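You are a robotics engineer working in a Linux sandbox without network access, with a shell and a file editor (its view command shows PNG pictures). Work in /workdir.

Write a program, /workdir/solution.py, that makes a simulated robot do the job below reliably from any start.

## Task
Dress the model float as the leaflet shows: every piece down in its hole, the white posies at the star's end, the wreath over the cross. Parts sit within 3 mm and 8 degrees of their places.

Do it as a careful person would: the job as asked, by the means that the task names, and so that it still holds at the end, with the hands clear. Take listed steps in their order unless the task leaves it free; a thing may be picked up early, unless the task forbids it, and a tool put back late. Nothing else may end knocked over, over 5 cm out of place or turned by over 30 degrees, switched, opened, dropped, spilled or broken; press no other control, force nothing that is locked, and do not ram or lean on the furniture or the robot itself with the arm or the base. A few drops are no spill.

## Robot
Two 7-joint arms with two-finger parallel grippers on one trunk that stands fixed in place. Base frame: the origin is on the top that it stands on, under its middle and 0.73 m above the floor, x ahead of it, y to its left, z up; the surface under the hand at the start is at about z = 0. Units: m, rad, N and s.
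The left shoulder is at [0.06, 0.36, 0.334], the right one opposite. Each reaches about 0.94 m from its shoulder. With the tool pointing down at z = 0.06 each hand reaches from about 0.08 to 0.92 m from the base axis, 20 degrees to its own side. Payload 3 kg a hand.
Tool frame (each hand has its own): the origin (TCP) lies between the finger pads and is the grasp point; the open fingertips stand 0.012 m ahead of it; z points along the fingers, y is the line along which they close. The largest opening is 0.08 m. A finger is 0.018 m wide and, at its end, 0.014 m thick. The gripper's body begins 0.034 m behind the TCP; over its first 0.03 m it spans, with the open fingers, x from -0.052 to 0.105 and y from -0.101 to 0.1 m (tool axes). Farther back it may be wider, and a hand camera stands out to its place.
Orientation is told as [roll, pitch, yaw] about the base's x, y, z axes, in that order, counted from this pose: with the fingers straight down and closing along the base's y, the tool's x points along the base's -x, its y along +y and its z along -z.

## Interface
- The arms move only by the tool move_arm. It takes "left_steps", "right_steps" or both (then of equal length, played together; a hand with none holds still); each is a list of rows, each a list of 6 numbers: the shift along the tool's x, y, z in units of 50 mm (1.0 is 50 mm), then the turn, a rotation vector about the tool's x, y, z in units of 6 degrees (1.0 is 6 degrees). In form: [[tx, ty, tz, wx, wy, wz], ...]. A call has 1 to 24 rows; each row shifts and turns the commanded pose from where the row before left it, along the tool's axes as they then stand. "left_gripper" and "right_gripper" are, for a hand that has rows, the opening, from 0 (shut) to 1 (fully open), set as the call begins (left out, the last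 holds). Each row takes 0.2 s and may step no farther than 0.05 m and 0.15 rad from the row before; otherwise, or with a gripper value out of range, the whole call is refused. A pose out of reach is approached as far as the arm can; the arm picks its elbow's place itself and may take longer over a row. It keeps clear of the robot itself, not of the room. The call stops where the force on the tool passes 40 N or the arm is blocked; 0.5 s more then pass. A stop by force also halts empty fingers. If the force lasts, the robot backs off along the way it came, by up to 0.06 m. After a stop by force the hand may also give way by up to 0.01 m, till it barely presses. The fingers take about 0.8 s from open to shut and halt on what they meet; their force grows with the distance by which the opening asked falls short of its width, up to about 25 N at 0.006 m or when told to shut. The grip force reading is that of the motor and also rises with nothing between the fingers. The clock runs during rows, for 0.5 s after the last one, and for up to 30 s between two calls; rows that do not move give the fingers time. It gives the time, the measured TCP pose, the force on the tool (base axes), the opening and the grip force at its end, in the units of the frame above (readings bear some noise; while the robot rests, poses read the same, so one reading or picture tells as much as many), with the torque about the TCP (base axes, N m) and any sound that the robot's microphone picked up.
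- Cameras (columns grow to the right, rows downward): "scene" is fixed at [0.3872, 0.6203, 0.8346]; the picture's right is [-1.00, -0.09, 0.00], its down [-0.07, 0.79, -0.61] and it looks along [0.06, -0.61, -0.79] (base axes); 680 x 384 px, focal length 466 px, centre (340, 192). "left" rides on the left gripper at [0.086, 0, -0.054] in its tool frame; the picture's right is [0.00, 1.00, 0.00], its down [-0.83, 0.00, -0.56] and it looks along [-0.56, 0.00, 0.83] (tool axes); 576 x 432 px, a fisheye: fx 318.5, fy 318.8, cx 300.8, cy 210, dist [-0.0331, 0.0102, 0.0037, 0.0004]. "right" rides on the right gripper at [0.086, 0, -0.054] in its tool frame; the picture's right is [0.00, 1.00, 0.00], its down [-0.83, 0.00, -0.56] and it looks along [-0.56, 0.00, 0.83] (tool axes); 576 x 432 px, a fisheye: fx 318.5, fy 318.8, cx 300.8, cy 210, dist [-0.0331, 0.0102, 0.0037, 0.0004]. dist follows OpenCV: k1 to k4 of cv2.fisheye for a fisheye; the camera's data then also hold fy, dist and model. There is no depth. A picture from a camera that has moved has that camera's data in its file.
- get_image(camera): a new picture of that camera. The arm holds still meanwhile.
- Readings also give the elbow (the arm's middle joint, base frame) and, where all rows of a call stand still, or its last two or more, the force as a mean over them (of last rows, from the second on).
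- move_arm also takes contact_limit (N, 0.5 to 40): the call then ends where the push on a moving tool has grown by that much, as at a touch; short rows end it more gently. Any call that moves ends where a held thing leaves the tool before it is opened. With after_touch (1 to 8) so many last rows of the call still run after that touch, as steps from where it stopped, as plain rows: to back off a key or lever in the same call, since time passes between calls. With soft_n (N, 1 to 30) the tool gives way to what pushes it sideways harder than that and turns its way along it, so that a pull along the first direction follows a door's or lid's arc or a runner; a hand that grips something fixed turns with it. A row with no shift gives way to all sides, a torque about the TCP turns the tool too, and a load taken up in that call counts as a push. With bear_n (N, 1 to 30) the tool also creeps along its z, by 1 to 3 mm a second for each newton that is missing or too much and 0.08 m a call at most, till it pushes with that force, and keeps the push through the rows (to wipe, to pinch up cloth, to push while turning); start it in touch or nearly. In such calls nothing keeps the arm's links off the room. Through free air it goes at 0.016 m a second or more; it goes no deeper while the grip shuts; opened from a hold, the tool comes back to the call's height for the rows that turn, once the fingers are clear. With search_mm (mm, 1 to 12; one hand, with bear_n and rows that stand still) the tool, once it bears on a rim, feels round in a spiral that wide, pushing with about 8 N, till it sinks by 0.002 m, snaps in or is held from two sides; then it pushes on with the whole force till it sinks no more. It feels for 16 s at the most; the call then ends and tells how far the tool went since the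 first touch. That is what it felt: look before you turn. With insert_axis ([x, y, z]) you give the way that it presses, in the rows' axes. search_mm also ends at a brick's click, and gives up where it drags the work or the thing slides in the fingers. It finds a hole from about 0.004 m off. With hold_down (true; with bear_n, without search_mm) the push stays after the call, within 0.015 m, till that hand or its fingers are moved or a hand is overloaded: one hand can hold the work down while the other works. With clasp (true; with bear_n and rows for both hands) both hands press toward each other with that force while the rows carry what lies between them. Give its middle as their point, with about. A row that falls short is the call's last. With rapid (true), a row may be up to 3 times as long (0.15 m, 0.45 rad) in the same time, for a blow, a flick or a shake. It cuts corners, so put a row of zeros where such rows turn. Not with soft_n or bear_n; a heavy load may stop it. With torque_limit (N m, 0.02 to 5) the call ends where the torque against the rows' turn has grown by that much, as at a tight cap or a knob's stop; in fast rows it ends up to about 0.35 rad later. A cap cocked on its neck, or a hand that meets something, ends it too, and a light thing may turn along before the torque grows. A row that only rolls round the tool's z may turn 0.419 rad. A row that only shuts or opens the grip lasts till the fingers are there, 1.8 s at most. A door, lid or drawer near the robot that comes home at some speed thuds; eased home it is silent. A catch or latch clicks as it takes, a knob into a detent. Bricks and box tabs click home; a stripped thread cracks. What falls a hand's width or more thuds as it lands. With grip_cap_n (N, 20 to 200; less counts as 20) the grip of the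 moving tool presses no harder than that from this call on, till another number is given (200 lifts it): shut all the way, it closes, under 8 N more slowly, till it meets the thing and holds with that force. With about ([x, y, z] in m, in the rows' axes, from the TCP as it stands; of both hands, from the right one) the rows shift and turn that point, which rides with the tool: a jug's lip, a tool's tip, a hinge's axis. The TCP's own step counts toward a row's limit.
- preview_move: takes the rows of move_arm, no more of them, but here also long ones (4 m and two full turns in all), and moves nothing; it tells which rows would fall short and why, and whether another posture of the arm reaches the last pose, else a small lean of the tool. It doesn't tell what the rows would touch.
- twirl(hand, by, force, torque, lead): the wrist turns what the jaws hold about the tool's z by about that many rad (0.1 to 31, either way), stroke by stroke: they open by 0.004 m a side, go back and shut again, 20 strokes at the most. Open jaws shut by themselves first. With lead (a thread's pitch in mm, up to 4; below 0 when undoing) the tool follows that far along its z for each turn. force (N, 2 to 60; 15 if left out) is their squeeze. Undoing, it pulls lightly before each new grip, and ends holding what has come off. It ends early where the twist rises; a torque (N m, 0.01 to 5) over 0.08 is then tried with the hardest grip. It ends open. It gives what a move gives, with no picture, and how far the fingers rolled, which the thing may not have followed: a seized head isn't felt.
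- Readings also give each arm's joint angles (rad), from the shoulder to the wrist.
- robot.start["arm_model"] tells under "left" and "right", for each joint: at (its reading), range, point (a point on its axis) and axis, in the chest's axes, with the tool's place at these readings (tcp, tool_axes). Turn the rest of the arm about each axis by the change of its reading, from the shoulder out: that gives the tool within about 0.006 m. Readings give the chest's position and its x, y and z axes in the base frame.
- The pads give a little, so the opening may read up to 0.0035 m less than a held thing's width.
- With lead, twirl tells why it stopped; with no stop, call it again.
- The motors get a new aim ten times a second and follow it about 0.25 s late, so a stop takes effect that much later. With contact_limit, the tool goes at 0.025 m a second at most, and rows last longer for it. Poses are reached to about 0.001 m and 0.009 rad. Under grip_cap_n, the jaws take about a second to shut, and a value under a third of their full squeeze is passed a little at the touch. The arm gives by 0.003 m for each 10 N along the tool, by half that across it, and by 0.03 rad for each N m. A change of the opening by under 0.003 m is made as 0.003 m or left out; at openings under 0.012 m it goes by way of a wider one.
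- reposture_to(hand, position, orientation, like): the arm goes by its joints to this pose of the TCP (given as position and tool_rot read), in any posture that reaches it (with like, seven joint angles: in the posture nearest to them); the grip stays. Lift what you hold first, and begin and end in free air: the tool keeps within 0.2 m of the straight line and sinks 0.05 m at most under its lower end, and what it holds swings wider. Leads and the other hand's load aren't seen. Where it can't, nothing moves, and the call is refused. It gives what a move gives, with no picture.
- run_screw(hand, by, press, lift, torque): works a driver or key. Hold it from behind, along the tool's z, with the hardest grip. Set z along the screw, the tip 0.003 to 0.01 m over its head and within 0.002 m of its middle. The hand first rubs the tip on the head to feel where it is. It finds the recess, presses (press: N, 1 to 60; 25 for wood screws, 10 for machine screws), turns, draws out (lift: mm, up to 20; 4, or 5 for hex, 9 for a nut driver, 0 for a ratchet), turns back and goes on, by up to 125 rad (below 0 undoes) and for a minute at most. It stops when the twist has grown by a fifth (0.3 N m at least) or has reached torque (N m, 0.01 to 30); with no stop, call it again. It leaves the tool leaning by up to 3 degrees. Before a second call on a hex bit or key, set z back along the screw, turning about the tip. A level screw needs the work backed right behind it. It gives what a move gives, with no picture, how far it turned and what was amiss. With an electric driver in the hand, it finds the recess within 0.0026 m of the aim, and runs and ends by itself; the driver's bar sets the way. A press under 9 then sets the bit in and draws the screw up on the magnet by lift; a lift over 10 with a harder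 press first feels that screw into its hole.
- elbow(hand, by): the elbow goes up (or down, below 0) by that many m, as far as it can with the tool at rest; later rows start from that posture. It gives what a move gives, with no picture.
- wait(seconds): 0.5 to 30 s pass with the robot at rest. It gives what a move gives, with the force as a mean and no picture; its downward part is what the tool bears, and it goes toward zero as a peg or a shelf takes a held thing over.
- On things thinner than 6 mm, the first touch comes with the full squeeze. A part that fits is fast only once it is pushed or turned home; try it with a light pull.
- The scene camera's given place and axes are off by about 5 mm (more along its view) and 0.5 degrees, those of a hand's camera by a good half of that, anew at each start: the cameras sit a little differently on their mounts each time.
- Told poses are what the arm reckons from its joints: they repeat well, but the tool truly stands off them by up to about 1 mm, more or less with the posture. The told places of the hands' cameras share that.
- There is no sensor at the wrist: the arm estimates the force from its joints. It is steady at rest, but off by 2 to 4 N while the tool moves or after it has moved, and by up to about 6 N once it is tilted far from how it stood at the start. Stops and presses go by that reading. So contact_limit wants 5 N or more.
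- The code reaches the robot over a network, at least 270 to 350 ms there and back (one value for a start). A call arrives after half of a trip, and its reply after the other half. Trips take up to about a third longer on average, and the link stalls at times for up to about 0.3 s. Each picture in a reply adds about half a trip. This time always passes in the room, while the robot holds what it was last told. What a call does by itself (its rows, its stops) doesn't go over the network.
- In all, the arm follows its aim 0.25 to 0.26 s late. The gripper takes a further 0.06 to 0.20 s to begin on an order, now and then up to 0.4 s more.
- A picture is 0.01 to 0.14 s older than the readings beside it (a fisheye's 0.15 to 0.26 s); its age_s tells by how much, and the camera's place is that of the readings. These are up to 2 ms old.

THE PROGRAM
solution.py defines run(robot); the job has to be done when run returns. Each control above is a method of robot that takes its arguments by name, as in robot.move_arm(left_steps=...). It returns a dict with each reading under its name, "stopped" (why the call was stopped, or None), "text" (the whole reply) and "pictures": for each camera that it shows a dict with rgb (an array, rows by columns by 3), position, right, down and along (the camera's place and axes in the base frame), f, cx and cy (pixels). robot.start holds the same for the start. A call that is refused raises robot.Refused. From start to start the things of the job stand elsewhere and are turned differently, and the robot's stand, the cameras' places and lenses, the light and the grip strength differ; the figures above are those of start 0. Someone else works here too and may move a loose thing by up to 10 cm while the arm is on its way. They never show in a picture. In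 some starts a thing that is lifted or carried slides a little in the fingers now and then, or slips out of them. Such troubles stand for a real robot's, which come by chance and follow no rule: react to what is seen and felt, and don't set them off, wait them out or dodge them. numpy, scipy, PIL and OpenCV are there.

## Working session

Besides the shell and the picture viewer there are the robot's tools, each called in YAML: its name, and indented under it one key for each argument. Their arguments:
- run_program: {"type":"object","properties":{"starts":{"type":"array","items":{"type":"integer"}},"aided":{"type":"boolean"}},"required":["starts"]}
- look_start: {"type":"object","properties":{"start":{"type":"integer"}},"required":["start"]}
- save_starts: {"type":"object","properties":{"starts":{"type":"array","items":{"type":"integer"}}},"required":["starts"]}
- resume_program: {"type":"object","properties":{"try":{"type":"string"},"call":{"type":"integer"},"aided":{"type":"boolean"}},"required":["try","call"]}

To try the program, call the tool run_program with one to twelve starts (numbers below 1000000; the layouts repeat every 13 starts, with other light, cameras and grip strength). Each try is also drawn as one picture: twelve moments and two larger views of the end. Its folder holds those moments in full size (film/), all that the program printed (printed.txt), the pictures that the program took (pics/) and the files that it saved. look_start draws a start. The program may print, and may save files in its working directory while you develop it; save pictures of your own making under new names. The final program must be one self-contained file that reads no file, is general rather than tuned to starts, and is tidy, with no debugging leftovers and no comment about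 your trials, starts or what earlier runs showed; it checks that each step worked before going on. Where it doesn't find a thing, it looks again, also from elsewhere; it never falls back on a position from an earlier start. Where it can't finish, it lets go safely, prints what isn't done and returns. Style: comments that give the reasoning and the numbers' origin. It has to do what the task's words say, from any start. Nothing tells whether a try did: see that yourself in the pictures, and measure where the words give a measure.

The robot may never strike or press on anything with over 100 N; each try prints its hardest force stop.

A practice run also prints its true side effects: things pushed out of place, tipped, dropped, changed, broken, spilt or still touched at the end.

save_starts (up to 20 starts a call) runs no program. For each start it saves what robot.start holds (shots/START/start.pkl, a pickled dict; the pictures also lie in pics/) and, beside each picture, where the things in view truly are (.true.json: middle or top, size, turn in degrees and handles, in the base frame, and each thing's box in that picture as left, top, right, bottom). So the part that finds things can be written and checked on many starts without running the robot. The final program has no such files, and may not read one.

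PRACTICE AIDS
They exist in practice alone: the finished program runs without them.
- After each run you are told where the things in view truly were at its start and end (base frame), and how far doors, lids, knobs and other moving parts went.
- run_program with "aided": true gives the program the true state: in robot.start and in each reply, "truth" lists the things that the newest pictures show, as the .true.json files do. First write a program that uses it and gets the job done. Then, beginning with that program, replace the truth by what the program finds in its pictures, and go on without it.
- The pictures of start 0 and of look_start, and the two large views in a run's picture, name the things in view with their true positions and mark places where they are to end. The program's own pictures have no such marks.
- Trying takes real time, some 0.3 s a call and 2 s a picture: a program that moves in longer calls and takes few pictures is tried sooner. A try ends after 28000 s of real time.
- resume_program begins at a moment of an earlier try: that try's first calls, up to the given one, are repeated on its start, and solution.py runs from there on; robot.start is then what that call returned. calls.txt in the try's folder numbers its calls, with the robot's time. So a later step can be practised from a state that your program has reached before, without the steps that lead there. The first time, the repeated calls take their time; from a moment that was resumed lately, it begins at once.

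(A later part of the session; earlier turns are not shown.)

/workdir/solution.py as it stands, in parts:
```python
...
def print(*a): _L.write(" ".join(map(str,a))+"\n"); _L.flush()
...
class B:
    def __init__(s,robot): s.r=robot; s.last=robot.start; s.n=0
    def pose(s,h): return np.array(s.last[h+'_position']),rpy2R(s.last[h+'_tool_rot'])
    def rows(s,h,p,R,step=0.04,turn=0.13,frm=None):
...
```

View /workdir/pics/a.png

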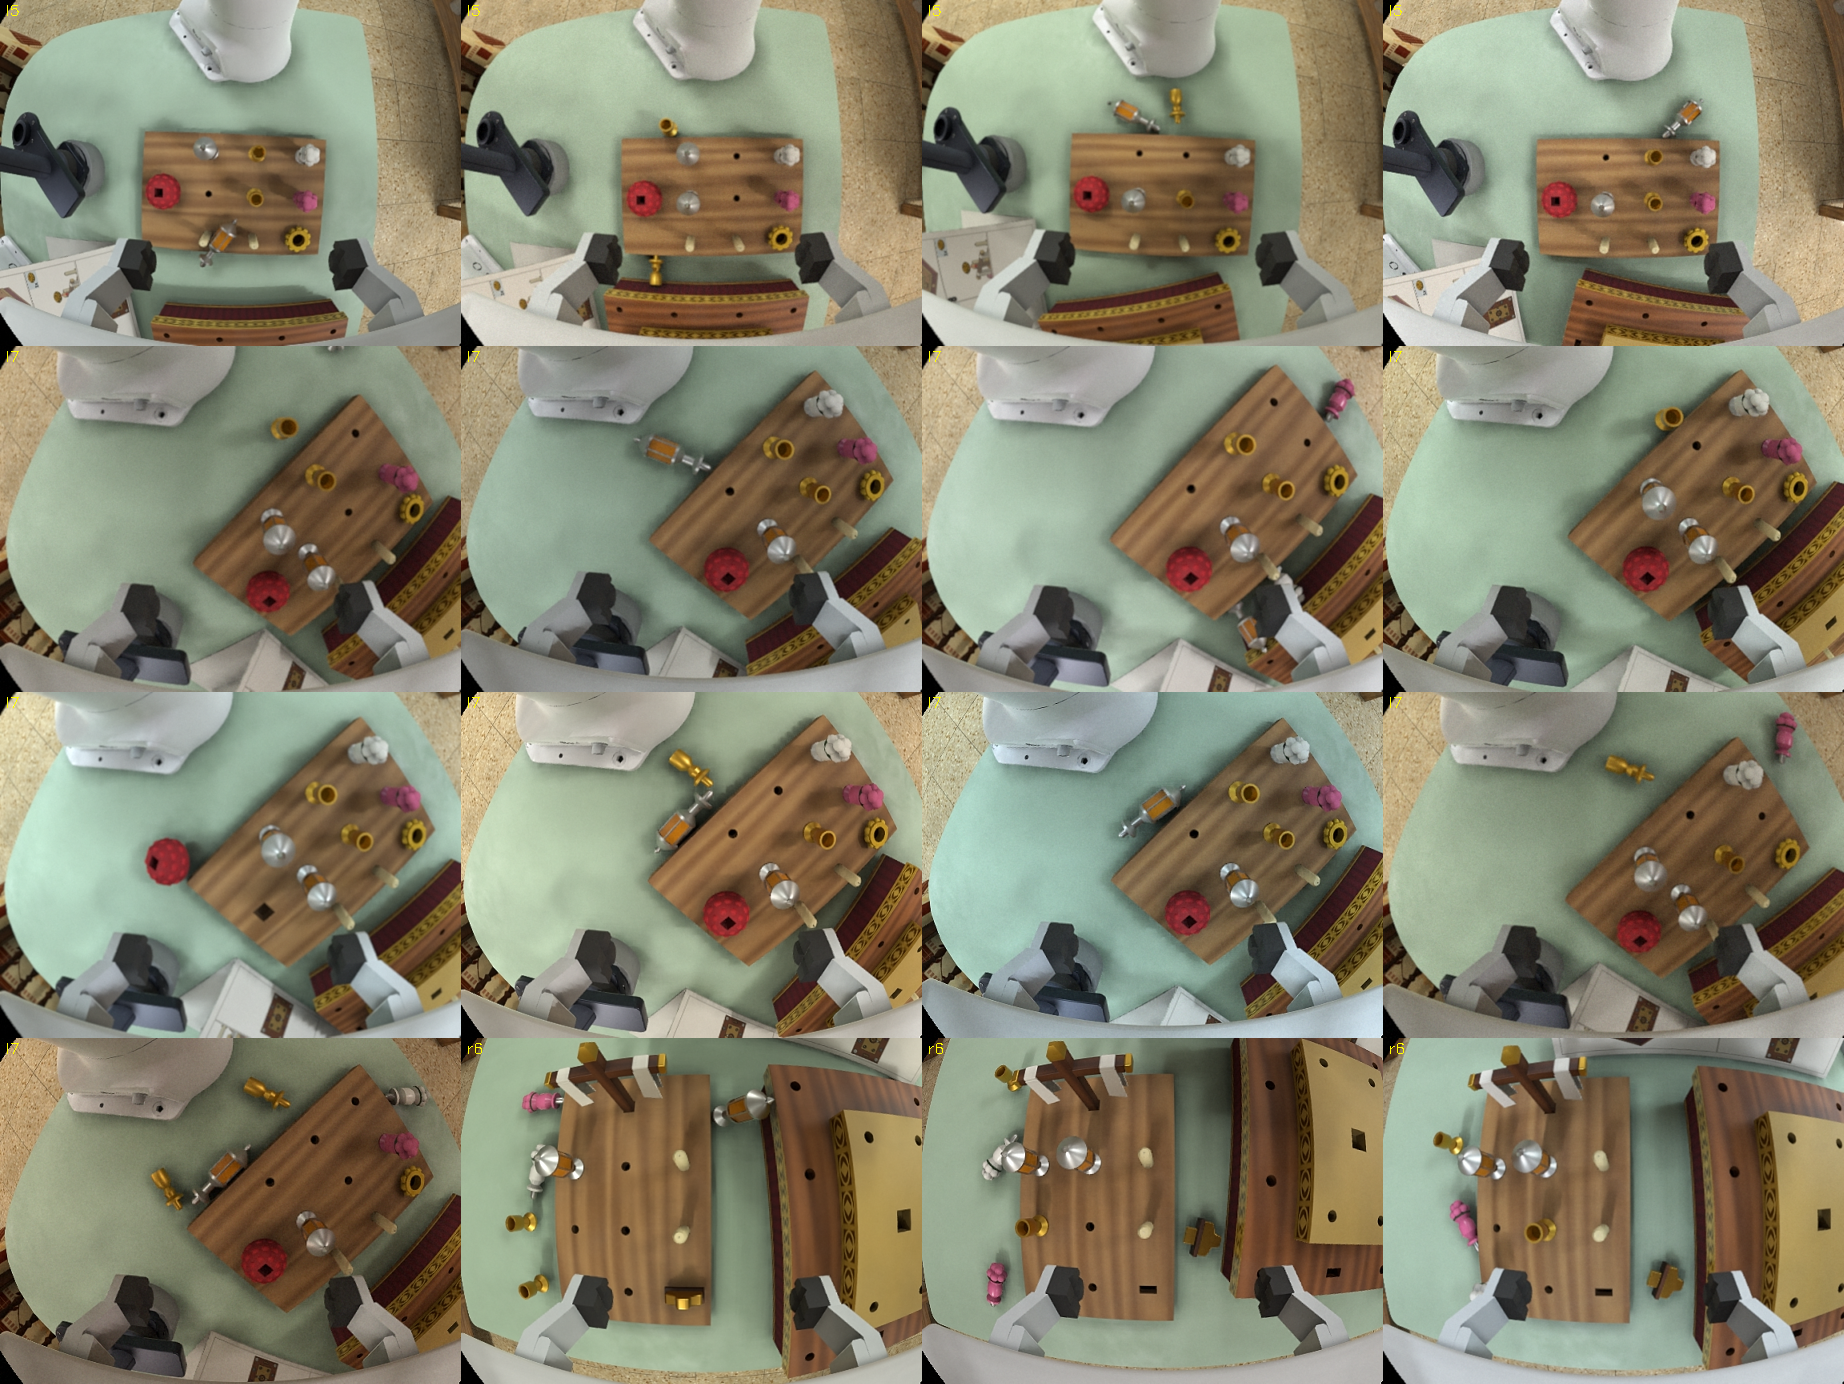

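```bash
mkdir -p /workdir/src; cd /workdir
cat > src/10_geometry.py <<'E'
"""Dress the model float in the order of its leaflet.

The hand cameras find the float, the two boards and every piece by fitting
solid models of them to the pictures. Each piece is taken with a grip that
clears its neighbours, passed to the other hand if it lay on its side, measured
in the fingers, pushed into its hole and looked at again.

Lengths are metres, except in the models, which are written in millimetres.
A pose is a 4 x 4 matrix.
"""
import itertools

import cv2
import numpy as np
from scipy.spatial import ConvexHull
from scipy.spatial.transform import Rotation

MM = 0.001
DEG = np.pi / 180
UP = np.array([0.0, 0.0, 1.0])
FINGERS_DOWN = np.diag([-1.0, 1.0, -1.0])  # the tool's axes at roll = pitch = yaw = 0


# ---------------------------------------------------------------- poses

def rot(vector):
    return Rotation.from_rotvec(vector).as_matrix()


def turn_of(matrix):
    return Rotation.from_matrix(matrix).as_rotvec()


def unit(v):
    return v / (np.linalg.norm(v, axis=-1, keepdims=True) + 1e-12)


def pose(place=(0, 0, 0), axes=np.eye(3)):
    """One pose, or a stack of them if places or axes come as stacks."""
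    place, axes = np.asarray(place, float), np.asarray(axes, float)
    out = np.zeros(np.broadcast_shapes(place.shape[:-1], axes.shape[:-2]) + (4, 4))
    out[..., :3, :3], out[..., :3, 3], out[..., 3, 3] = axes, place, 1
    return out


def flat_pose(x, y, z, yaw):
    return pose((x, y, z), rot(UP * yaw))


def inv(T):
    axes = np.swapaxes(T[..., :3, :3], -1, -2)
    return pose(-(axes @ T[..., :3, 3:])[..., 0], axes)


def carry(T, points):
    """The points, given in the frame T, in the frame that T is given in."""
    return points @ np.swapaxes(T[..., :3, :3], -1, -2) + T[..., None, :3, 3]


def spot(T, point):
    return T[..., :3, :3] @ np.asarray(point, float) + T[..., :3, 3]


def shifted(T, by):
    return pose(by) @ T


def raised(T, by):
    return shifted(T, UP * by)


def angle(a, b):
    return np.arccos(np.clip(np.sum(unit(a) * unit(b), axis=-1), -1, 1))


def swing(a, b):
    """The shortest rotation that brings direction a onto direction b."""
    return rot(unit(np.cross(a, b) + 1e-9) * angle(a, b)[..., None])


def between(A, B, share):
    turn = rot(turn_of(B[:3, :3] @ A[:3, :3].T) * share)
    return pose(A[:3, 3] + share * (B[:3, 3] - A[:3, 3]), turn @ A[:3, :3])

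E
cat > src/20_models.py <<'E'

# ---------------------------------------------------------------- solid models

MATERIALS = ("table", "floor", "board", "deck", "tier", "band", "skirt", "paper", "robot", "hole",
             "gold", "silver", "amber", "pink", "white", "leaf", "wax", "red", "yellow", "walnut")
MATERIAL = {name: i for i, name in enumerate(MATERIALS)}


def box(material, x, y, z):
    """x and y are ranges or half widths, z is a range."""
    x, y = [(-v, v) if np.isscalar(v) else v for v in (x, y)]
    return material, np.array(list(itertools.product(x, y, z)), float)


def lathe(material, profile, at=(0, 0), sides=16):
    """A convex turned body from its (height, radius) outline."""
    a = np.arange(sides) * 2 * np.pi / sides
    grow = 2 / (1 + np.cos(np.pi / sides))  # the polygon straddles the true circle
    return material, np.array([(at[0] + grow * r * c, at[1] + grow * r * s, z)
                               for z, r in profile for c, s in zip(np.cos(a), np.sin(a))])


def ring_of_balls(material, count, ring, z, radius):
    profile = [(z + radius * np.sin(a), radius * np.cos(a)) for a in np.array([-72, -25, 25, 72]) * DEG]
    return [lathe(material, profile, (ring * np.cos(a), ring * np.sin(a)), 8)
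            for a in np.arange(count) * 2 * np.pi / count]


def round_hole(x, y, z, radius):
    """A hole is drawn as a dark skin on the face that it is in."""
    return lathe("hole", [(z - 0.02, radius), (z + 0.02, radius)], (x, y), 12)


def square_hole(x, y, z, half_x, half_y):
    return box("hole", (x - half_x, x + half_x), (y - half_y, y + half_y), (z - 0.02, z + 0.02))


class Model:
    """A thing made of convex solids, with what seeing it and keeping clear of it need."""

    def __init__(self, solids, spacing=4):
        planes, starts, edges, facets = [], [], [], []
        for index, (_, corners) in enumerate(solids):
            hull = ConvexHull(corners * MM)
            starts.append(sum(len(p) for p in planes))
            planes.append(np.unique(hull.equations.round(7), axis=0))
            for face, (triangle, others) in enumerate(zip(hull.simplices, hull.neighbors)):
                normal = hull.equations[face, :3]
                facets.append((*hull.points[triangle], normal, [index] * 3))
                for k, other in enumerate(others):
                    if face < other and normal @ hull.equations[other, :3] < 0.99999:
                        edges.append((*hull.points[np.delete(triangle, k)], normal, hull.equations[other, :3]))
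        self.planes, self.starts, self.edges = np.vstack(planes), np.array(starts), np.array(edges)
        self.materials = np.array([MATERIAL[name] for name, _ in solids])
        self.corners = np.vstack([corners for _, corners in solids]) * MM
        self.centre = (self.corners.min(0) + self.corners.max(0)) / 2
        self.radius = np.linalg.norm(self.corners - self.centre, axis=1).max()
        self.sample_surface(np.array(facets, float))
        self.sample_edges(spacing * MM)

    def sample_surface(self, facets, count=1200):
        """Points spread evenly over the outer skin, for comparing colours."""
        random = np.random.default_rng(0)
        area = np.linalg.norm(np.cross(facets[:, 1] - facets[:, 0], facets[:, 2] - facets[:, 0]), axis=1) / 2
        chosen = facets[random.choice(len(facets), count, p=area / area.sum())]
        points = np.einsum("ni,nij->nj", random.dirichlet(np.ones(3), count), chosen[:, :3])
        outer = self.distance(points + chosen[:, 3] * 0.1 * MM) > 0
        self.skin, self.normals = points[outer], chosen[outer, 3]
        self.skin_materials = self.materials[chosen[outer, 4, 0].astype(int)]
        self.area = area.sum() * outer.mean()

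    def sample_edges(self, spacing):
        """Points along the edges, for clearances; of those in one cell the outermost stays."""
        points = np.vstack([np.linspace(a, b, int(np.linalg.norm(b - a) / spacing) + 2) for a, b in self.edges[:, :2]])
        points = points[np.argsort(-np.linalg.norm(points - self.centre, axis=1))]
        points = points[self.distance(points) > -0.3 * MM]
        self.cloud = points[np.unique(np.floor(points / spacing), axis=0, return_index=True)[1]]

    def distance(self, points):
        """At most the distance from the model; below zero inside it."""
        outside = points @ self.planes[:, :3].T + self.planes[:, 3]
        return np.maximum.reduceat(outside, self.starts, axis=-1).min(-1)

    def cast(self, T, origin, rays):
        """How far each ray goes till it meets the model at pose T, and the material there."""
        origin, rays = spot(inv(T), origin), rays @ T[:3, :3]
        depth, material = np.full(len(rays), np.inf), np.full(len(rays), -1)
        to_centre = self.centre - origin
        near = np.flatnonzero((rays @ to_centre) ** 2 > to_centre @ to_centre - self.radius ** 2)
        height = (self.planes[:, :3] @ origin + self.planes[:, 3]).astype(np.float32)
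        for part in np.array_split(near, 1 + len(near) * len(height) // 400000):
            slope = (rays[part] @ self.planes[:, :3].T + 1e-12).astype(np.float32)
            meet = -height / slope
            enter = np.maximum.reduceat(np.where(slope < 0, meet, -np.inf), self.starts, axis=1)
            leave = np.minimum.reduceat(np.where(slope > 0, meet, np.inf), self.starts, axis=1)
            enter[(enter > leave) | (enter < 0)] = np.inf
            depth[part], material[part] = enter.min(1), self.materials[enter.argmin(1)]
        return depth, np.where(np.isfinite(depth), material, -1)


def four(x, y):
    return [(sx * x, sy * y) for sy in (-1, 1) for sx in (-1, 1)]


# All sizes are the kit's own, measured from hand camera pictures of its parts.
# The float's frame lies on the table under its middle; the star's end, which
# has the knocker's slot, is at -y.
DECK, TIER, BOARD_TOP = 80, 108, 20
LANTERN_HOLES, POSY_HOLES, STICK_HOLES, SLOT = four(83, 127), four(83, 46), four(34, 72), (0, -127)
FLOAT = Model(
    [box("skirt", 102, 147, (0, 58)), box("band", 105, 150, (58, DECK - 0.3)), box("deck", 105, 150, (DECK - 0.3, DECK)),
     box("band", 56, 95, (DECK, TIER - 0.3)), box("tier", 56, 95, (TIER - 0.3, TIER)),
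     square_hole(0, 0, TIER, 9.5, 9.5), square_hole(*SLOT, DECK, 9.5, 4.5)]
    + [round_hole(x, y, DECK, 4.8) for x, y in LANTERN_HOLES + POSY_HOLES]
    + [round_hole(x, y, TIER, 4.8) for x, y in STICK_HOLES], spacing=6)
BOARD = Model([box("board", 85, 125, (0, BOARD_TOP))], spacing=6)
BOARD_HOLES = [(x, y) for x in (-62, 0, 62) for y in (-102, -34, 34, 102)]
# The leaflet leans back on a stand; its frame lies under the middle of its lower edge.
LEAFLET = Model([("paper", np.array([(x, y, z) for x in (-215, 215) for y, z in
                                     ((0, 0), (141, 265), (144, 263), (4, 0))], float))], spacing=8)

# A piece's frame has z along its axis and its origin where it rests on the
# face that it is stuck into; its pin is below that.
PIN = [(-12, 2.5), (-10, 4), (0, 4)]


def posy(colour):
    return Model([lathe("silver", PIN), lathe(colour, [(0, 11), (3, 11), (8, 6)]),
                  lathe(colour, [(8, 6), (14, 11), (26, 11), (30, 8.5)]), lathe(colour, [(30, 8.5), (35, 11.5)]),
                  lathe("leaf", [(35, 12), (37, 12)]), lathe(colour, [(37, 11.5), (40, 13.6), (45, 13.8), (48.5, 10)]),
                  lathe(colour, [(48.5, 8), (51, 9.5), (55, 9), (58.5, 4)])])


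MODELS = {
    "mound": Model([box("red", 8.8, 8.8, (-12, 0)),
                    lathe("red", [(0, 23), (8, 23), (16, 19.5), (22, 13), (24, 10)]), square_hole(0, 0, 24, 6.8, 6.8)]),
    "knocker": Model([box("gold", 8.8, 3.8, (-12, 0)), box("walnut", 21, 9, (0, 5)),
                      ("gold", np.array([(s * x, y, z) for s in (-1, 1) for y in (-6, 6)
                                         for x, z in ((18, 5), (18, 14), (14, 17.5), (7, 20))], float)),
                      ("gold", np.array([(s * x, y, z) for s in (-1, 1) for y in (-6, 6)
                                         for x, z in ((7, 20), (6.5, 25), (3, 29))], float))]),
    "candlestick": Model([lathe("gold", PIN), lathe("gold", [(0, 11.6), (3, 11.6), (8, 4.5)]),
                          lathe("gold", [(8, 4.5), (12, 6.7), (18, 4)]),
                          lathe("gold", [(18, 4), (24, 9), (40, 9)]), round_hole(0, 0, 40, 6.8)]),
    "white posy": posy("white"),
    "pink posy": posy("pink"),
    "lantern": Model([lathe("silver", PIN), lathe("silver", [(0, 11.6), (3, 11.6), (8, 4.5)]),
                      lathe("silver", [(8, 4.5), (20, 4.5)]), lathe("silver", [(20, 4.5), (25, 12), (28, 12)]),
                      lathe("amber", [(28, 11.3), (56, 11.3)]), lathe("silver", [(56, 13.2), (58, 13.2), (71, 2.5)]),
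                      lathe("silver", [(71, 2), (74, 3.2), (79, 0.6)], sides=8)]),
    "taper": Model([lathe("wax", [(-13, 4.3), (-11, 6), (45, 6), (47, 4)])]),
    "cross": Model([box("walnut", 6, 6, (-14, 112)), box("walnut", 49, 6, (80, 92)),
                    ("gold", np.array([(x * h, y * h, z) for x, y in four(1, 1)
                                       for z, h in ((112, 7), (118, 7), (126, 2))], float))]
                   + [box("gold", (s * 49, s * 54), 7, (79, 93)) for s in (-1, 1)]
                   + [box("white", (s * 28, s * 40), 7, (80, 93)) for s in (-1, 1)]
                   + [box("white", (s * 28, s * 40), (t * 6, t * 7), (36, 80)) for s, t in four(1, 1)]),
    "wreath": Model([lathe("yellow", [(0, 16), (14, 16)]), lathe("yellow", [(3, 16), (5, 19), (9, 19), (11, 16)]),
                     round_hole(0, 0, 14, 11.5)]),
}

E
cat > src/30_seeing.py <<'E'

# ---------------------------------------------------------------- cameras

def gripper_solids(opening):
    """The hand in its tool frame (mm): the robot's data sheet, and side views of one hand by the other."""
    half = opening / MM / 2
    fingers = [box("robot", x, (s * (half + inner), s * (half + outer)), z) for s in (-1, 1)
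               for x, inner, outer, z in ((9, 0, 14, (-8, 12)), (10, 4, 22, (-20, -8)), (10.5, 8, 27, (-34, -20)))]
    return fingers + [
        box("robot", 20, 102, (-55, -34)), box("robot", 32, 103, (-108, -55)),  # palm and housing
        box("robot", (-53, -20), 19, (-92, -52)),                                # the box on its back
        box("robot", (76, 112), 15, (-85, -46)), box("robot", (30, 80), 7, (-102, -64)),  # camera and stalk
        box("robot", 70, 70, (-150, -108)), box("robot", 50, 50, (-250, -150))]  # wrist


class View:
    """One picture with its fisheye camera."""

    def __init__(self, picture, mount, tool=None, opening=None):
        self.rgb = np.asarray(picture["rgb"])
        axes = np.array([picture["right"], picture["down"], picture["along"]]).T
        self.told = pose(picture["position"], rot(turn_of(axes)))
        self.focal = np.array([picture["f"], picture["fy"]])
        self.middle = np.array([picture["cx"], picture["cy"]])
        self.dist = np.asarray(picture["dist"])
        self.mount, self.tool, self.opening = mount, tool, opening
        self.smooth = cv2.GaussianBlur(self.rgb.astype(np.float32), (0, 0), 0.6)

    @property
    def camera(self):
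        """The told pose, set right by what is known of the mount's error."""
        return self.told @ self.mount

    @property
    def eye(self):
        return self.camera[:3, 3]

    def bend(self, theta):
        t2, k = theta * theta, self.dist
        return 1 + t2 * (k[0] + t2 * (k[1] + t2 * (k[2] + t2 * k[3])))

    def project(self, points):
        camera = self.camera
        q = (points - camera[:3, 3]) @ camera[:3, :3]
        r = np.hypot(q[..., 0], q[..., 1]) + 1e-12
        theta = np.minimum(np.arctan2(r, q[..., 2]), 1.4)
        return q[..., :2] * (theta * self.bend(theta) / r)[..., None] * self.focal + self.middle

    def slopes(self, points):
        """Pixels per metre of a point's movement along each base axis: n x 2 x 3."""
        moved = self.project(points[:, None] + np.eye(3) * 1e-5)
        return np.swapaxes(moved - self.project(points)[:, None], 1, 2) / 1e-5

    def rays(self, pixels):
        m = (pixels - self.middle) / self.focal
        theta = reach = np.hypot(m[..., 0], m[..., 1]) + 1e-12
        for _ in range(4):
            theta = reach / self.bend(theta)
        local = np.concatenate([m * (np.sin(theta) / reach)[..., None], np.cos(theta)[..., None]], -1)
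        return local @ self.camera[:3, :3].T

    def inside(self, pixels, border=3):
        return ((pixels > border) & (pixels < np.array(self.rgb.shape[1::-1]) - 1 - border)).all(-1)

    def behind_hand(self, rays, margin):
        """How far the rays go till they meet this camera's own fingers or palm, grown by the margin."""
        origin, rays = spot(inv(self.tool), self.eye), (rays @ self.tool[:3, :3]).astype(np.float32) + 1e-9
        depth = np.full(len(rays), np.inf)
        for _, corners in gripper_solids(self.opening)[:8]:
            a = (corners.min(0) * MM - margin - origin).astype(np.float32) / rays
            b = (corners.max(0) * MM + margin - origin).astype(np.float32) / rays
            enter, leave = np.minimum(a, b).max(1), np.maximum(a, b).min(1)
            depth = np.where((enter < leave) & (enter > 0), np.minimum(depth, enter), depth)
        return depth


# ---------------------------------------------------------------- fitting outlines

class Thing:
    def __init__(self, kind, model, T):
        self.kind, self.model, self.T = kind, model, T

    @property
    def centre(self):
        return spot(self.T, self.model.centre)


def outline(view, model, T, others, step):
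    """Points (model frame) where the picture must show an edge, and the edge's normal in the picture."""
    eye = view.eye
    a, b, n1, n2 = np.swapaxes(model.edges, 0, 1)
    to_eye = spot(inv(T), eye) - a
    front1, front2 = (n1 * to_eye).sum(1) > 0, (n2 * to_eye).sum(1) > 0
    drawn = (front1 != front2) | (front1 & ((n1 * n2).sum(1) < 0.75))
    a, b = a[drawn], b[drawn]
    length = np.linalg.norm(view.project(carry(T, a)) - view.project(carry(T, b)), axis=1)
    count = np.where(length > 0.7, np.ceil(np.minimum(length, 600) / step), 0).astype(int)
    edge = np.repeat(np.arange(len(a)), count)
    share = (np.arange(len(edge)) - np.repeat(np.cumsum(count) - count, count) + 0.5) / count[edge]
    points = a[edge] + (b - a)[edge] * share[:, None]
    pixels = view.project(carry(T, points))
    along = unit(view.project(carry(T, points + unit(b - a)[edge] * 1e-4)) - pixels)
    keep = view.inside(pixels, 5)
    points, pixels, normals = points[keep], pixels[keep], along[keep, ::-1] * (1, -1)
    # An edge shows where the two sides of it differ and nothing lies in front of it.
    reach = np.linalg.norm(carry(T, points) - eye, axis=1)
    rays = view.rays(np.vstack([pixels - 0.6 * normals, pixels + 0.6 * normals]))
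    depth, material = (v.reshape(2, -1) for v in model.cast(T, eye, rays))
    far = np.minimum(depth, 9)
    keep = (material[0] != material[1]) | (np.abs(far[0] - far[1]) > 5 * MM)
    keep &= np.abs(far.min(0) - reach) < 1.5 * MM + 0.012 * reach
    normals = normals * np.where(far[0] <= far[1], 1, -1)[:, None]
    points, pixels, normals, reach = points[keep], pixels[keep], normals[keep], reach[keep]
    rays = view.rays(np.vstack([pixels - 2 * normals, pixels + 2 * normals]))
    cover = view.behind_hand(rays, 1.2 * MM)
    for other in others:
        cover = np.minimum(cover, other.model.cast(other.T, eye, rays)[0] + 3 * MM)
    keep = cover.reshape(2, -1).min(0) > reach
    cell = np.unique(np.floor(pixels[keep] / (0.6 * step)), axis=0, return_index=True)[1]
    return points[keep][cell], normals[keep][cell]


def find_edges(view, pixels, normals, spread):
    """The offset along each normal to the likeliest colour step, and how clear that step is (0 to 1)."""
    offsets = np.arange(-2 * spread - 2.5, 2 * spread + 2.6, 0.5)
    along = normals[:, ::-1] * (1, -1)
    line = pixels[:, None] + normals[:, None] * offsets[:, None]
    colour = sum(cv2.remap(view.smooth, (line + side * along[:, None]).astype(np.float32), None, cv2.INTER_CUBIC,
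                           borderMode=cv2.BORDER_REPLICATE) for side in (-1, 0, 1)) / 3
    step = np.linalg.norm(colour[:, 2:] - colour[:, :-2], axis=2)
    before, here, after = step[:, :-2], step[:, 1:-1], step[:, 2:]
    # A step of 10 grey levels a pixel stands well over the grain; stronger ones aren't better.
    clear = here ** 2 / (here ** 2 + 10.0 ** 2)
    merit = clear * here ** 0.3 * np.exp(-0.5 * (offsets[2:-2] / spread) ** 2) * ((here >= before) & (here > after))
    at = np.arange(len(pixels)), merit.argmax(1)
    peak = 0.25 * (after - before)[at] / np.maximum((2 * here - before - after)[at], 1e-6)
    return offsets[2:-2][at[1]] + np.clip(peak, -0.25, 0.25), clear[at] * (merit[at] > 0)


def edge_equations(view, points, normals, spread):
    """For outline points in the base frame: pixel misses, their weights, and their slopes with a shift."""
    miss, clear = find_edges(view, view.project(points), normals, spread)
    slope = np.einsum("ni,nij->nj", normals, view.slopes(points))
    # Errors along one outline go together, so a view counts as some 40 points of half a pixel.
    return miss, clear * min(1.0, 40 / len(points)) / 0.5 ** 2, slope


def solve_robustly(rows, miss, weight, prior, offset, spread):
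    """The step that best removes the misses, with far-off ones discounted, and its covariance."""
    step = np.zeros(len(prior))
    for scale in (2.0, 1.0, 0.6, 0.6):
        w = weight / (1 + ((miss - rows @ step) / (scale * spread)) ** 2) ** 2
        information = rows.T @ (rows * w[:, None]) + np.diag(prior ** -2.0)
        step = np.linalg.solve(information, rows.T @ (w * miss) - offset / prior ** 2)
    return step, np.linalg.inv(information)


class Fit:
    """The pose at which a model's outline best matches the views.

    The model may leave T by about `slack`: three shifts and three turns in `frame`.
    `support` is the share of the outline that lies on an edge in the pictures.
    """

    def __init__(self, model, T, views, slack, frame=None, others=(), spreads=(4, 2, 1.2, 1)):
        frame = pose(spot(T, model.centre)) if frame is None else frame
        slack, moved = np.asarray(slack, float), np.zeros(6)
        self.T, self.support, self.count, self.covariance = T, 0.0, 0, np.diag(slack ** 2)
        step = 3 if model.radius < 0.1 else 7
        for spread in spreads:
            parts = []
            for view in views:
                points, normals = outline(view, model, self.T, others, step)
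                if len(points) >= 8:
                    points = carry(self.T, points)
                    miss, weight, slope = edge_equations(view, points, normals, spread)
                    lever = np.cross(points - spot(frame, moved[:3]), slope)
                    parts.append((np.hstack([slope @ frame[:3, :3], lever @ frame[:3, :3]]), miss, weight,
                                  weight / weight.max(initial=1e-9)))
            if not parts:
                self.support, self.count = 0.0, 0
                return
            rows, miss, weight, clear = (np.concatenate(part) for part in zip(*parts))
            change, self.covariance = solve_robustly(rows, miss, weight, slack, moved, spread)
            moved = moved + change
            self.T = frame @ pose(moved[:3], rot(moved[3:])) @ inv(frame) @ T
            self.support = float(np.mean(clear * np.exp(-0.5 * (miss - rows @ change) ** 2)))
            self.count, self.moved = len(miss), moved


def calibrate(thing, views, mount, others=()):
    """Find a camera's mount error (changed in place) together with the pose of a thing on the table."""
    prior = np.array([4 * MM] * 3 + [0.5 * DEG] * 3 + [0.1, 0.1, 0.3])
    for spread in (6, 4, 3, 2, 1.5, 1, 1):
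        parts = []
        for view in views:
            points, normals = outline(view, thing.model, thing.T, others, 5)
            if len(points) >= 30:
                points, axes = carry(thing.T, points), view.camera[:3, :3]
                miss, weight, slope = edge_equations(view, points, normals, spread)
                yaw = np.cross(points - thing.T[:3, 3], slope)[:, 2:]
                parts.append((np.hstack([-slope @ axes, -np.cross(points - view.eye, slope) @ axes, slope[:, :2], yaw]),
                              miss, weight * 4))
        rows, miss, weight = (np.concatenate(part) for part in zip(*parts))
        offset = np.r_[mount[:3, 3], turn_of(mount[:3, :3]), 0, 0, 0]
        change, covariance = solve_robustly(rows, miss, weight, prior, offset, spread)
        mount[:] = mount @ pose(change[:3], rot(change[3:6]))
        thing.T = pose(thing.T[:3, 3] + (*change[6:8], 0), rot(UP * change[8]) @ thing.T[:3, :3])
    return np.sqrt(np.diag(covariance))

E
cat > build.sh <<'E'
#!/bin/bash
cd /workdir; cat src/[0-9]*.py > lib.py
if [ "$1" = final ]; then cp lib.py solution.py; elif [ -n "$1" ]; then cat lib.py dev/hook.py > solution.py; [ -f "$1" ] && cat "$1" >> solution.py; fi; true
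E
chmod +x build.sh; ./build.sh
cat > dev/util.py <<'E'
from lib import *
import pickle,glob,time,json
np.set_printoptions(precision=2,suppress=True,linewidth=200)
def load(f): return pickle.load(open(f,'rb'))
def toolpose(r,h): return pose(r[h+'_position'],Rotation.from_euler('xyz',r[h+'_tool_rot']).as_matrix()@FINGERS_DOWN)
def mkview(f,h,mount):
    p=load(f); v=View(p,mount,toolpose(p['reading'],h),p['reading'][h+'_width']); v.name=f.split('/')[-1][:-4]; v.p=p; return v
def draw(view,things,S=3,crop=None,others=True):
    im=cv2.resize(view.rgb[:,:,::-1],None,fx=S,fy=S,interpolation=cv2.INTER_CUBIC)
    for t in things:
        P,N=outline(view,t.model,t.T,[o for o in things if o is not t] if others else [],3 if t.model.radius<.1 else 6)
        for u in view.project(carry(t.T,P)): cv2.circle(im,tuple(int(x) for x in ((u+.5)*S-.5)*16),16,(255,0,0) if t.model.radius<.1 else (255,0,255),-1,cv2.LINE_AA,4)
    if crop is not None:
        c,w,h=crop; u=((view.project(np.array(c))+.5)*S).astype(int); im=cv2.copyMakeBorder(im,h,h,w,w,0); u=np.clip(u,0,np.array(im.shape[1::-1])-[2*w,2*h]); im=im[u[1]+h//2:u[1]+h//2+h,u[0]+w//2:u[0]+w//2+w]
    return im
def sheet(ims,cols,out='pics/a.png'):
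    H=max(i.shape[0] for i in ims);W=max(i.shape[1] for i in ims)
    o=np.zeros((H*((len(ims)+cols-1)//cols),W*cols,3),np.uint8)
    for k,i in enumerate(ims): o[H*(k//cols):H*(k//cols)+i.shape[0],W*(k%cols):W*(k%cols)+i.shape[1]]=i
    cv2.imwrite(out,o)
SURV={int(d.split('start')[1]):d for d in sorted(glob.glob('runs/007_*')+glob.glob('runs/008_*'))}
def truth(s):
    T={}
    for c in ('scene','left','right'):
        for t in json.load(open(f'shots/{s}/pics/000_{c}.true.json'))['things']: T[(t['name'],tuple(t['centre']))]=t
    return list(T.values())
def yaw(T): return np.degrees(np.arctan2(T[1,0],T[0,0]))
E
cat > dev/t1.py <<'E'
from dev.util import *
for s,d in SURV.items():
    F=truth(s)[0]; out=[]
    for h in ('right','left'):
        m=np.eye(4); V=[mkview(f,h,m) for f in sorted(glob.glob(f'{d}/{h[0]}?.pkl'))]
        f=Thing('float',FLOAT,flat_pose(*F['centre'][:2],0,F['yaw']*DEG)); t=time.time()
        sd=calibrate(f,V,m); mt=inv(V[0].tool)@V[0].camera
        r=[Fit(FLOAT,f.T,[v],[.003,.003,.003,.001,.001,.02],spreads=(1.5,1)) for v in V]
        print(s,h,'%.1fs'%(time.time()-t),m[:3,3]*1e3,turn_of(m[:3,:3])/DEG,'true mount',mt[:3,3]*1e3,'float',f.T[:2,3]*1e3-np.array(F['centre'][:2])*1e3,round(yaw(f.T)-F['yaw'],2),'perview sd',np.std([x.moved[:3]*1e3 for x in r if x.count>120],0),np.mean([x.support for x in r if x.count>120]).round(2))
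print(sd*1e3)
sheet([draw(v,[f],1.5) for v in V[1:5]],2)
E
python3 -m dev.t1
```

```text
0 right 1.5s [ 1.13 -1.72 -2.44] [ 0.36 -0.01 -0.03] true mount [ 87.46   1.47 -55.56] float [1.37 1.94] -0.32 perview sd [0.82 0.86 1.43] 0.7
0 left 0.9s [-0.97 -0.77 -2.29] [ 0.23  0.17 -0.09] true mount [ 88.52   0.73 -55.34] float [0.07 1.91] -0.21 perview sd [0.29 0.42 0.23] 0.83
1 right 0.8s [ 2.67 -0.35 -0.86] [-0.13 -0.2   0.16] true mount [ 86.16   3.82 -54.92] float [-0.29  1.73] 0.24 perview sd [0.43 0.69 0.94] 0.76
1 left 0.8s [-2.23  1.29 -2.84] [ 0.1  -0.37  0.26] true mount [ 87.55  -1.95 -56.72] float [-0.89  1.26] 0.34 perview sd [0.27 0.29 0.33] 0.77
2 right 0.8s [1.28 0.25 0.9 ] [-0.04 -0.19  0.07] true mount [ 85.97  -0.27 -53.03] float [-0.28 -0.48] -0.19 perview sd [0.37 0.45 0.31] 0.83
2 left 0.6s [-1.73  3.29  2.17] [ 0.01  0.01 -0.39] true mount [ 80.76  -1.52 -55.08] float [1.16 0.36] -0.11 perview sd [0.26 0.17 0.12] 0.8
3 right 0.6s [ 1.26  0.08 -0.1 ] [ 0.06  0.13 -0.48] true mount [ 86.55   2.35 -53.13] float [-1.14 -0.14] -0.37 perview sd [0.21 0.37 0.2 ] 0.82
3 left 0.7s [ 2.8  -1.63  0.12] [-0.03  0.27 -0.4 ] true mount [ 87.71   1.77 -52.61] float [-0.23 -1.39] -0.15 perview sd [0.25 0.5  0.21] 0.84
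10 right 0.8s [-0.63  0.62 -2.77] [-0.15 -0.02  0.19] true mount [ 87.25  -0.24 -56.12] float [-1.43  1.07] 0.32 perview sd [0.28 0.32 0.29] 0.82
10 left 0.7s [ 0.5   3.52 -4.82] [ 0.64 -0.   -0.34] true mount [ 86.85  -0.12 -59.26] float [-0.86 -0.65] 0.36 perview sd [0.34 0.37 0.18] 0.9
11 right 0.7s [-0.19  1.44 -0.66] [-0.15  0.    0.12] true mount [ 84.65   0.88 -55.66] float [-0.15  1.41] 0.17 perview sd [0.35 0.3  0.38] 0.8
11 left 0.9s [-1.58  0.66 -2.36] [-0.07  0.15 -0.05] true mount [ 87.43  -1.87 -55.72] float [-0.72 -0.02] 0.38 perview sd [0.47 0.48 0.33] 0.78
12 right 0.8s [ 0.59  3.7  -4.88] [-0.16 -0.07 -0.06] true mount [ 86.07   0.06 -59.24] float [-0.11 -0.62] 0.23 perview sd [0.25 0.13 0.51] 0.78
12 left 0.9s [ 0.95  0.42 -3.2 ] [ 0.43 -0.03 -0.17] true mount [ 86.01   0.43 -58.1 ] float [ 1.43 -0.17] 0.14 perview sd [0.63 0.52 0.62] 0.87
22 right 0.7s [-1.47  1.9  -0.63] [-0.01  0.23  0.2 ] true mount [ 84.81  -1.81 -55.48] float [ 1.45 -2.42] -0.34 perview sd [0.26 0.54 0.72] 0.86
22 left 0.9s [-1.95 -0.97  3.01] [-0.33  0.24 -0.02] true mount [ 84.13  -1.19 -51.7 ] float [ 2.22 -0.39] 0.04 perview sd [0.39 0.55 0.12] 0.84
4 right 0.8s [ 1.37 -0.25  1.15] [ 0.03 -0.34 -0.19] true mount [ 85.94   2.78 -52.41] float [-1.73  0.77] -0.42 perview sd [0.19 0.53 0.61] 0.84
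4 left 0.8s [-1.99  0.76 -1.04] [ 0.07 -0.24  0.17] true mount [ 86.32  -2.11 -55.02] float [-1.74 -0.85] -0.39 perview sd [0.41 0.3  0.31] 0.76
5 right 0.7s [-2.42  1.74 -4.33] [-0.41 -0.26  0.04] true mount [ 88.02  -2.14 -57.37] float [-1.   -1.59] 0.09 perview sd [0.35 0.57 0.35] 0.84
5 left 0.8s [-0.62  3.28 -2.42] [-0.26  0.05 -0.07] true mount [ 84.06  -1.83 -58.26] float [ 0.94 -1.63] 0.5 perview sd [0.29 0.33 0.15] 0.82
6 right 0.8s [ 3.39  1.69 -3.51] [ 0.09 -0.06 -0.26] true mount [ 86.59   4.81 -57.69] float [-1.37  1.79] 0.01 perview sd [0.36 0.38 0.56] 0.81
6 left 0.8s [ 1.07 -0.62  1.93] [-0.03 -0.09  0.35] true mount [ 86.33   1.47 -51.71] float [-0.67  0.12] -0.04 perview sd [0.36 0.61 0.43] 0.75
7 right 0.6s [ 2.    3.64 -6.74] [ 0.05 -0.47  0.11] true mount [ 86.22   3.79 -61.35] float [-1.7   1.17] -0.3 perview sd [0.53 0.68 0.99] 0.77
7 left 0.8s [ 2.22 -0.8   1.02] [0.17 0.06 0.1 ] true mount [ 87.15   2.56 -52.21] float [-2.18  0.01] -0.19 perview sd [0.65 0.71 0.39] 0.8
8 right 0.7s [2.33 0.22 0.72] [ 0.19 -0.2   0.06] true mount [ 86.55   2.85 -53.22] float [-1.65 -0.32] -0.5 perview sd [0.24 0.51 0.24] 0.83
8 left 0.7s [ 1.79 -2.49 -0.33] [-0.14 -0.12  0.1 ] true mount [ 88.35   0.8  -52.91] float [-1.1  -1.45] -0.62 perview sd [0.44 0.4  0.59] 0.74
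[0.12 0.18 0.07 0.52 0.34 0.33 0.05 0.05 0.47]
```

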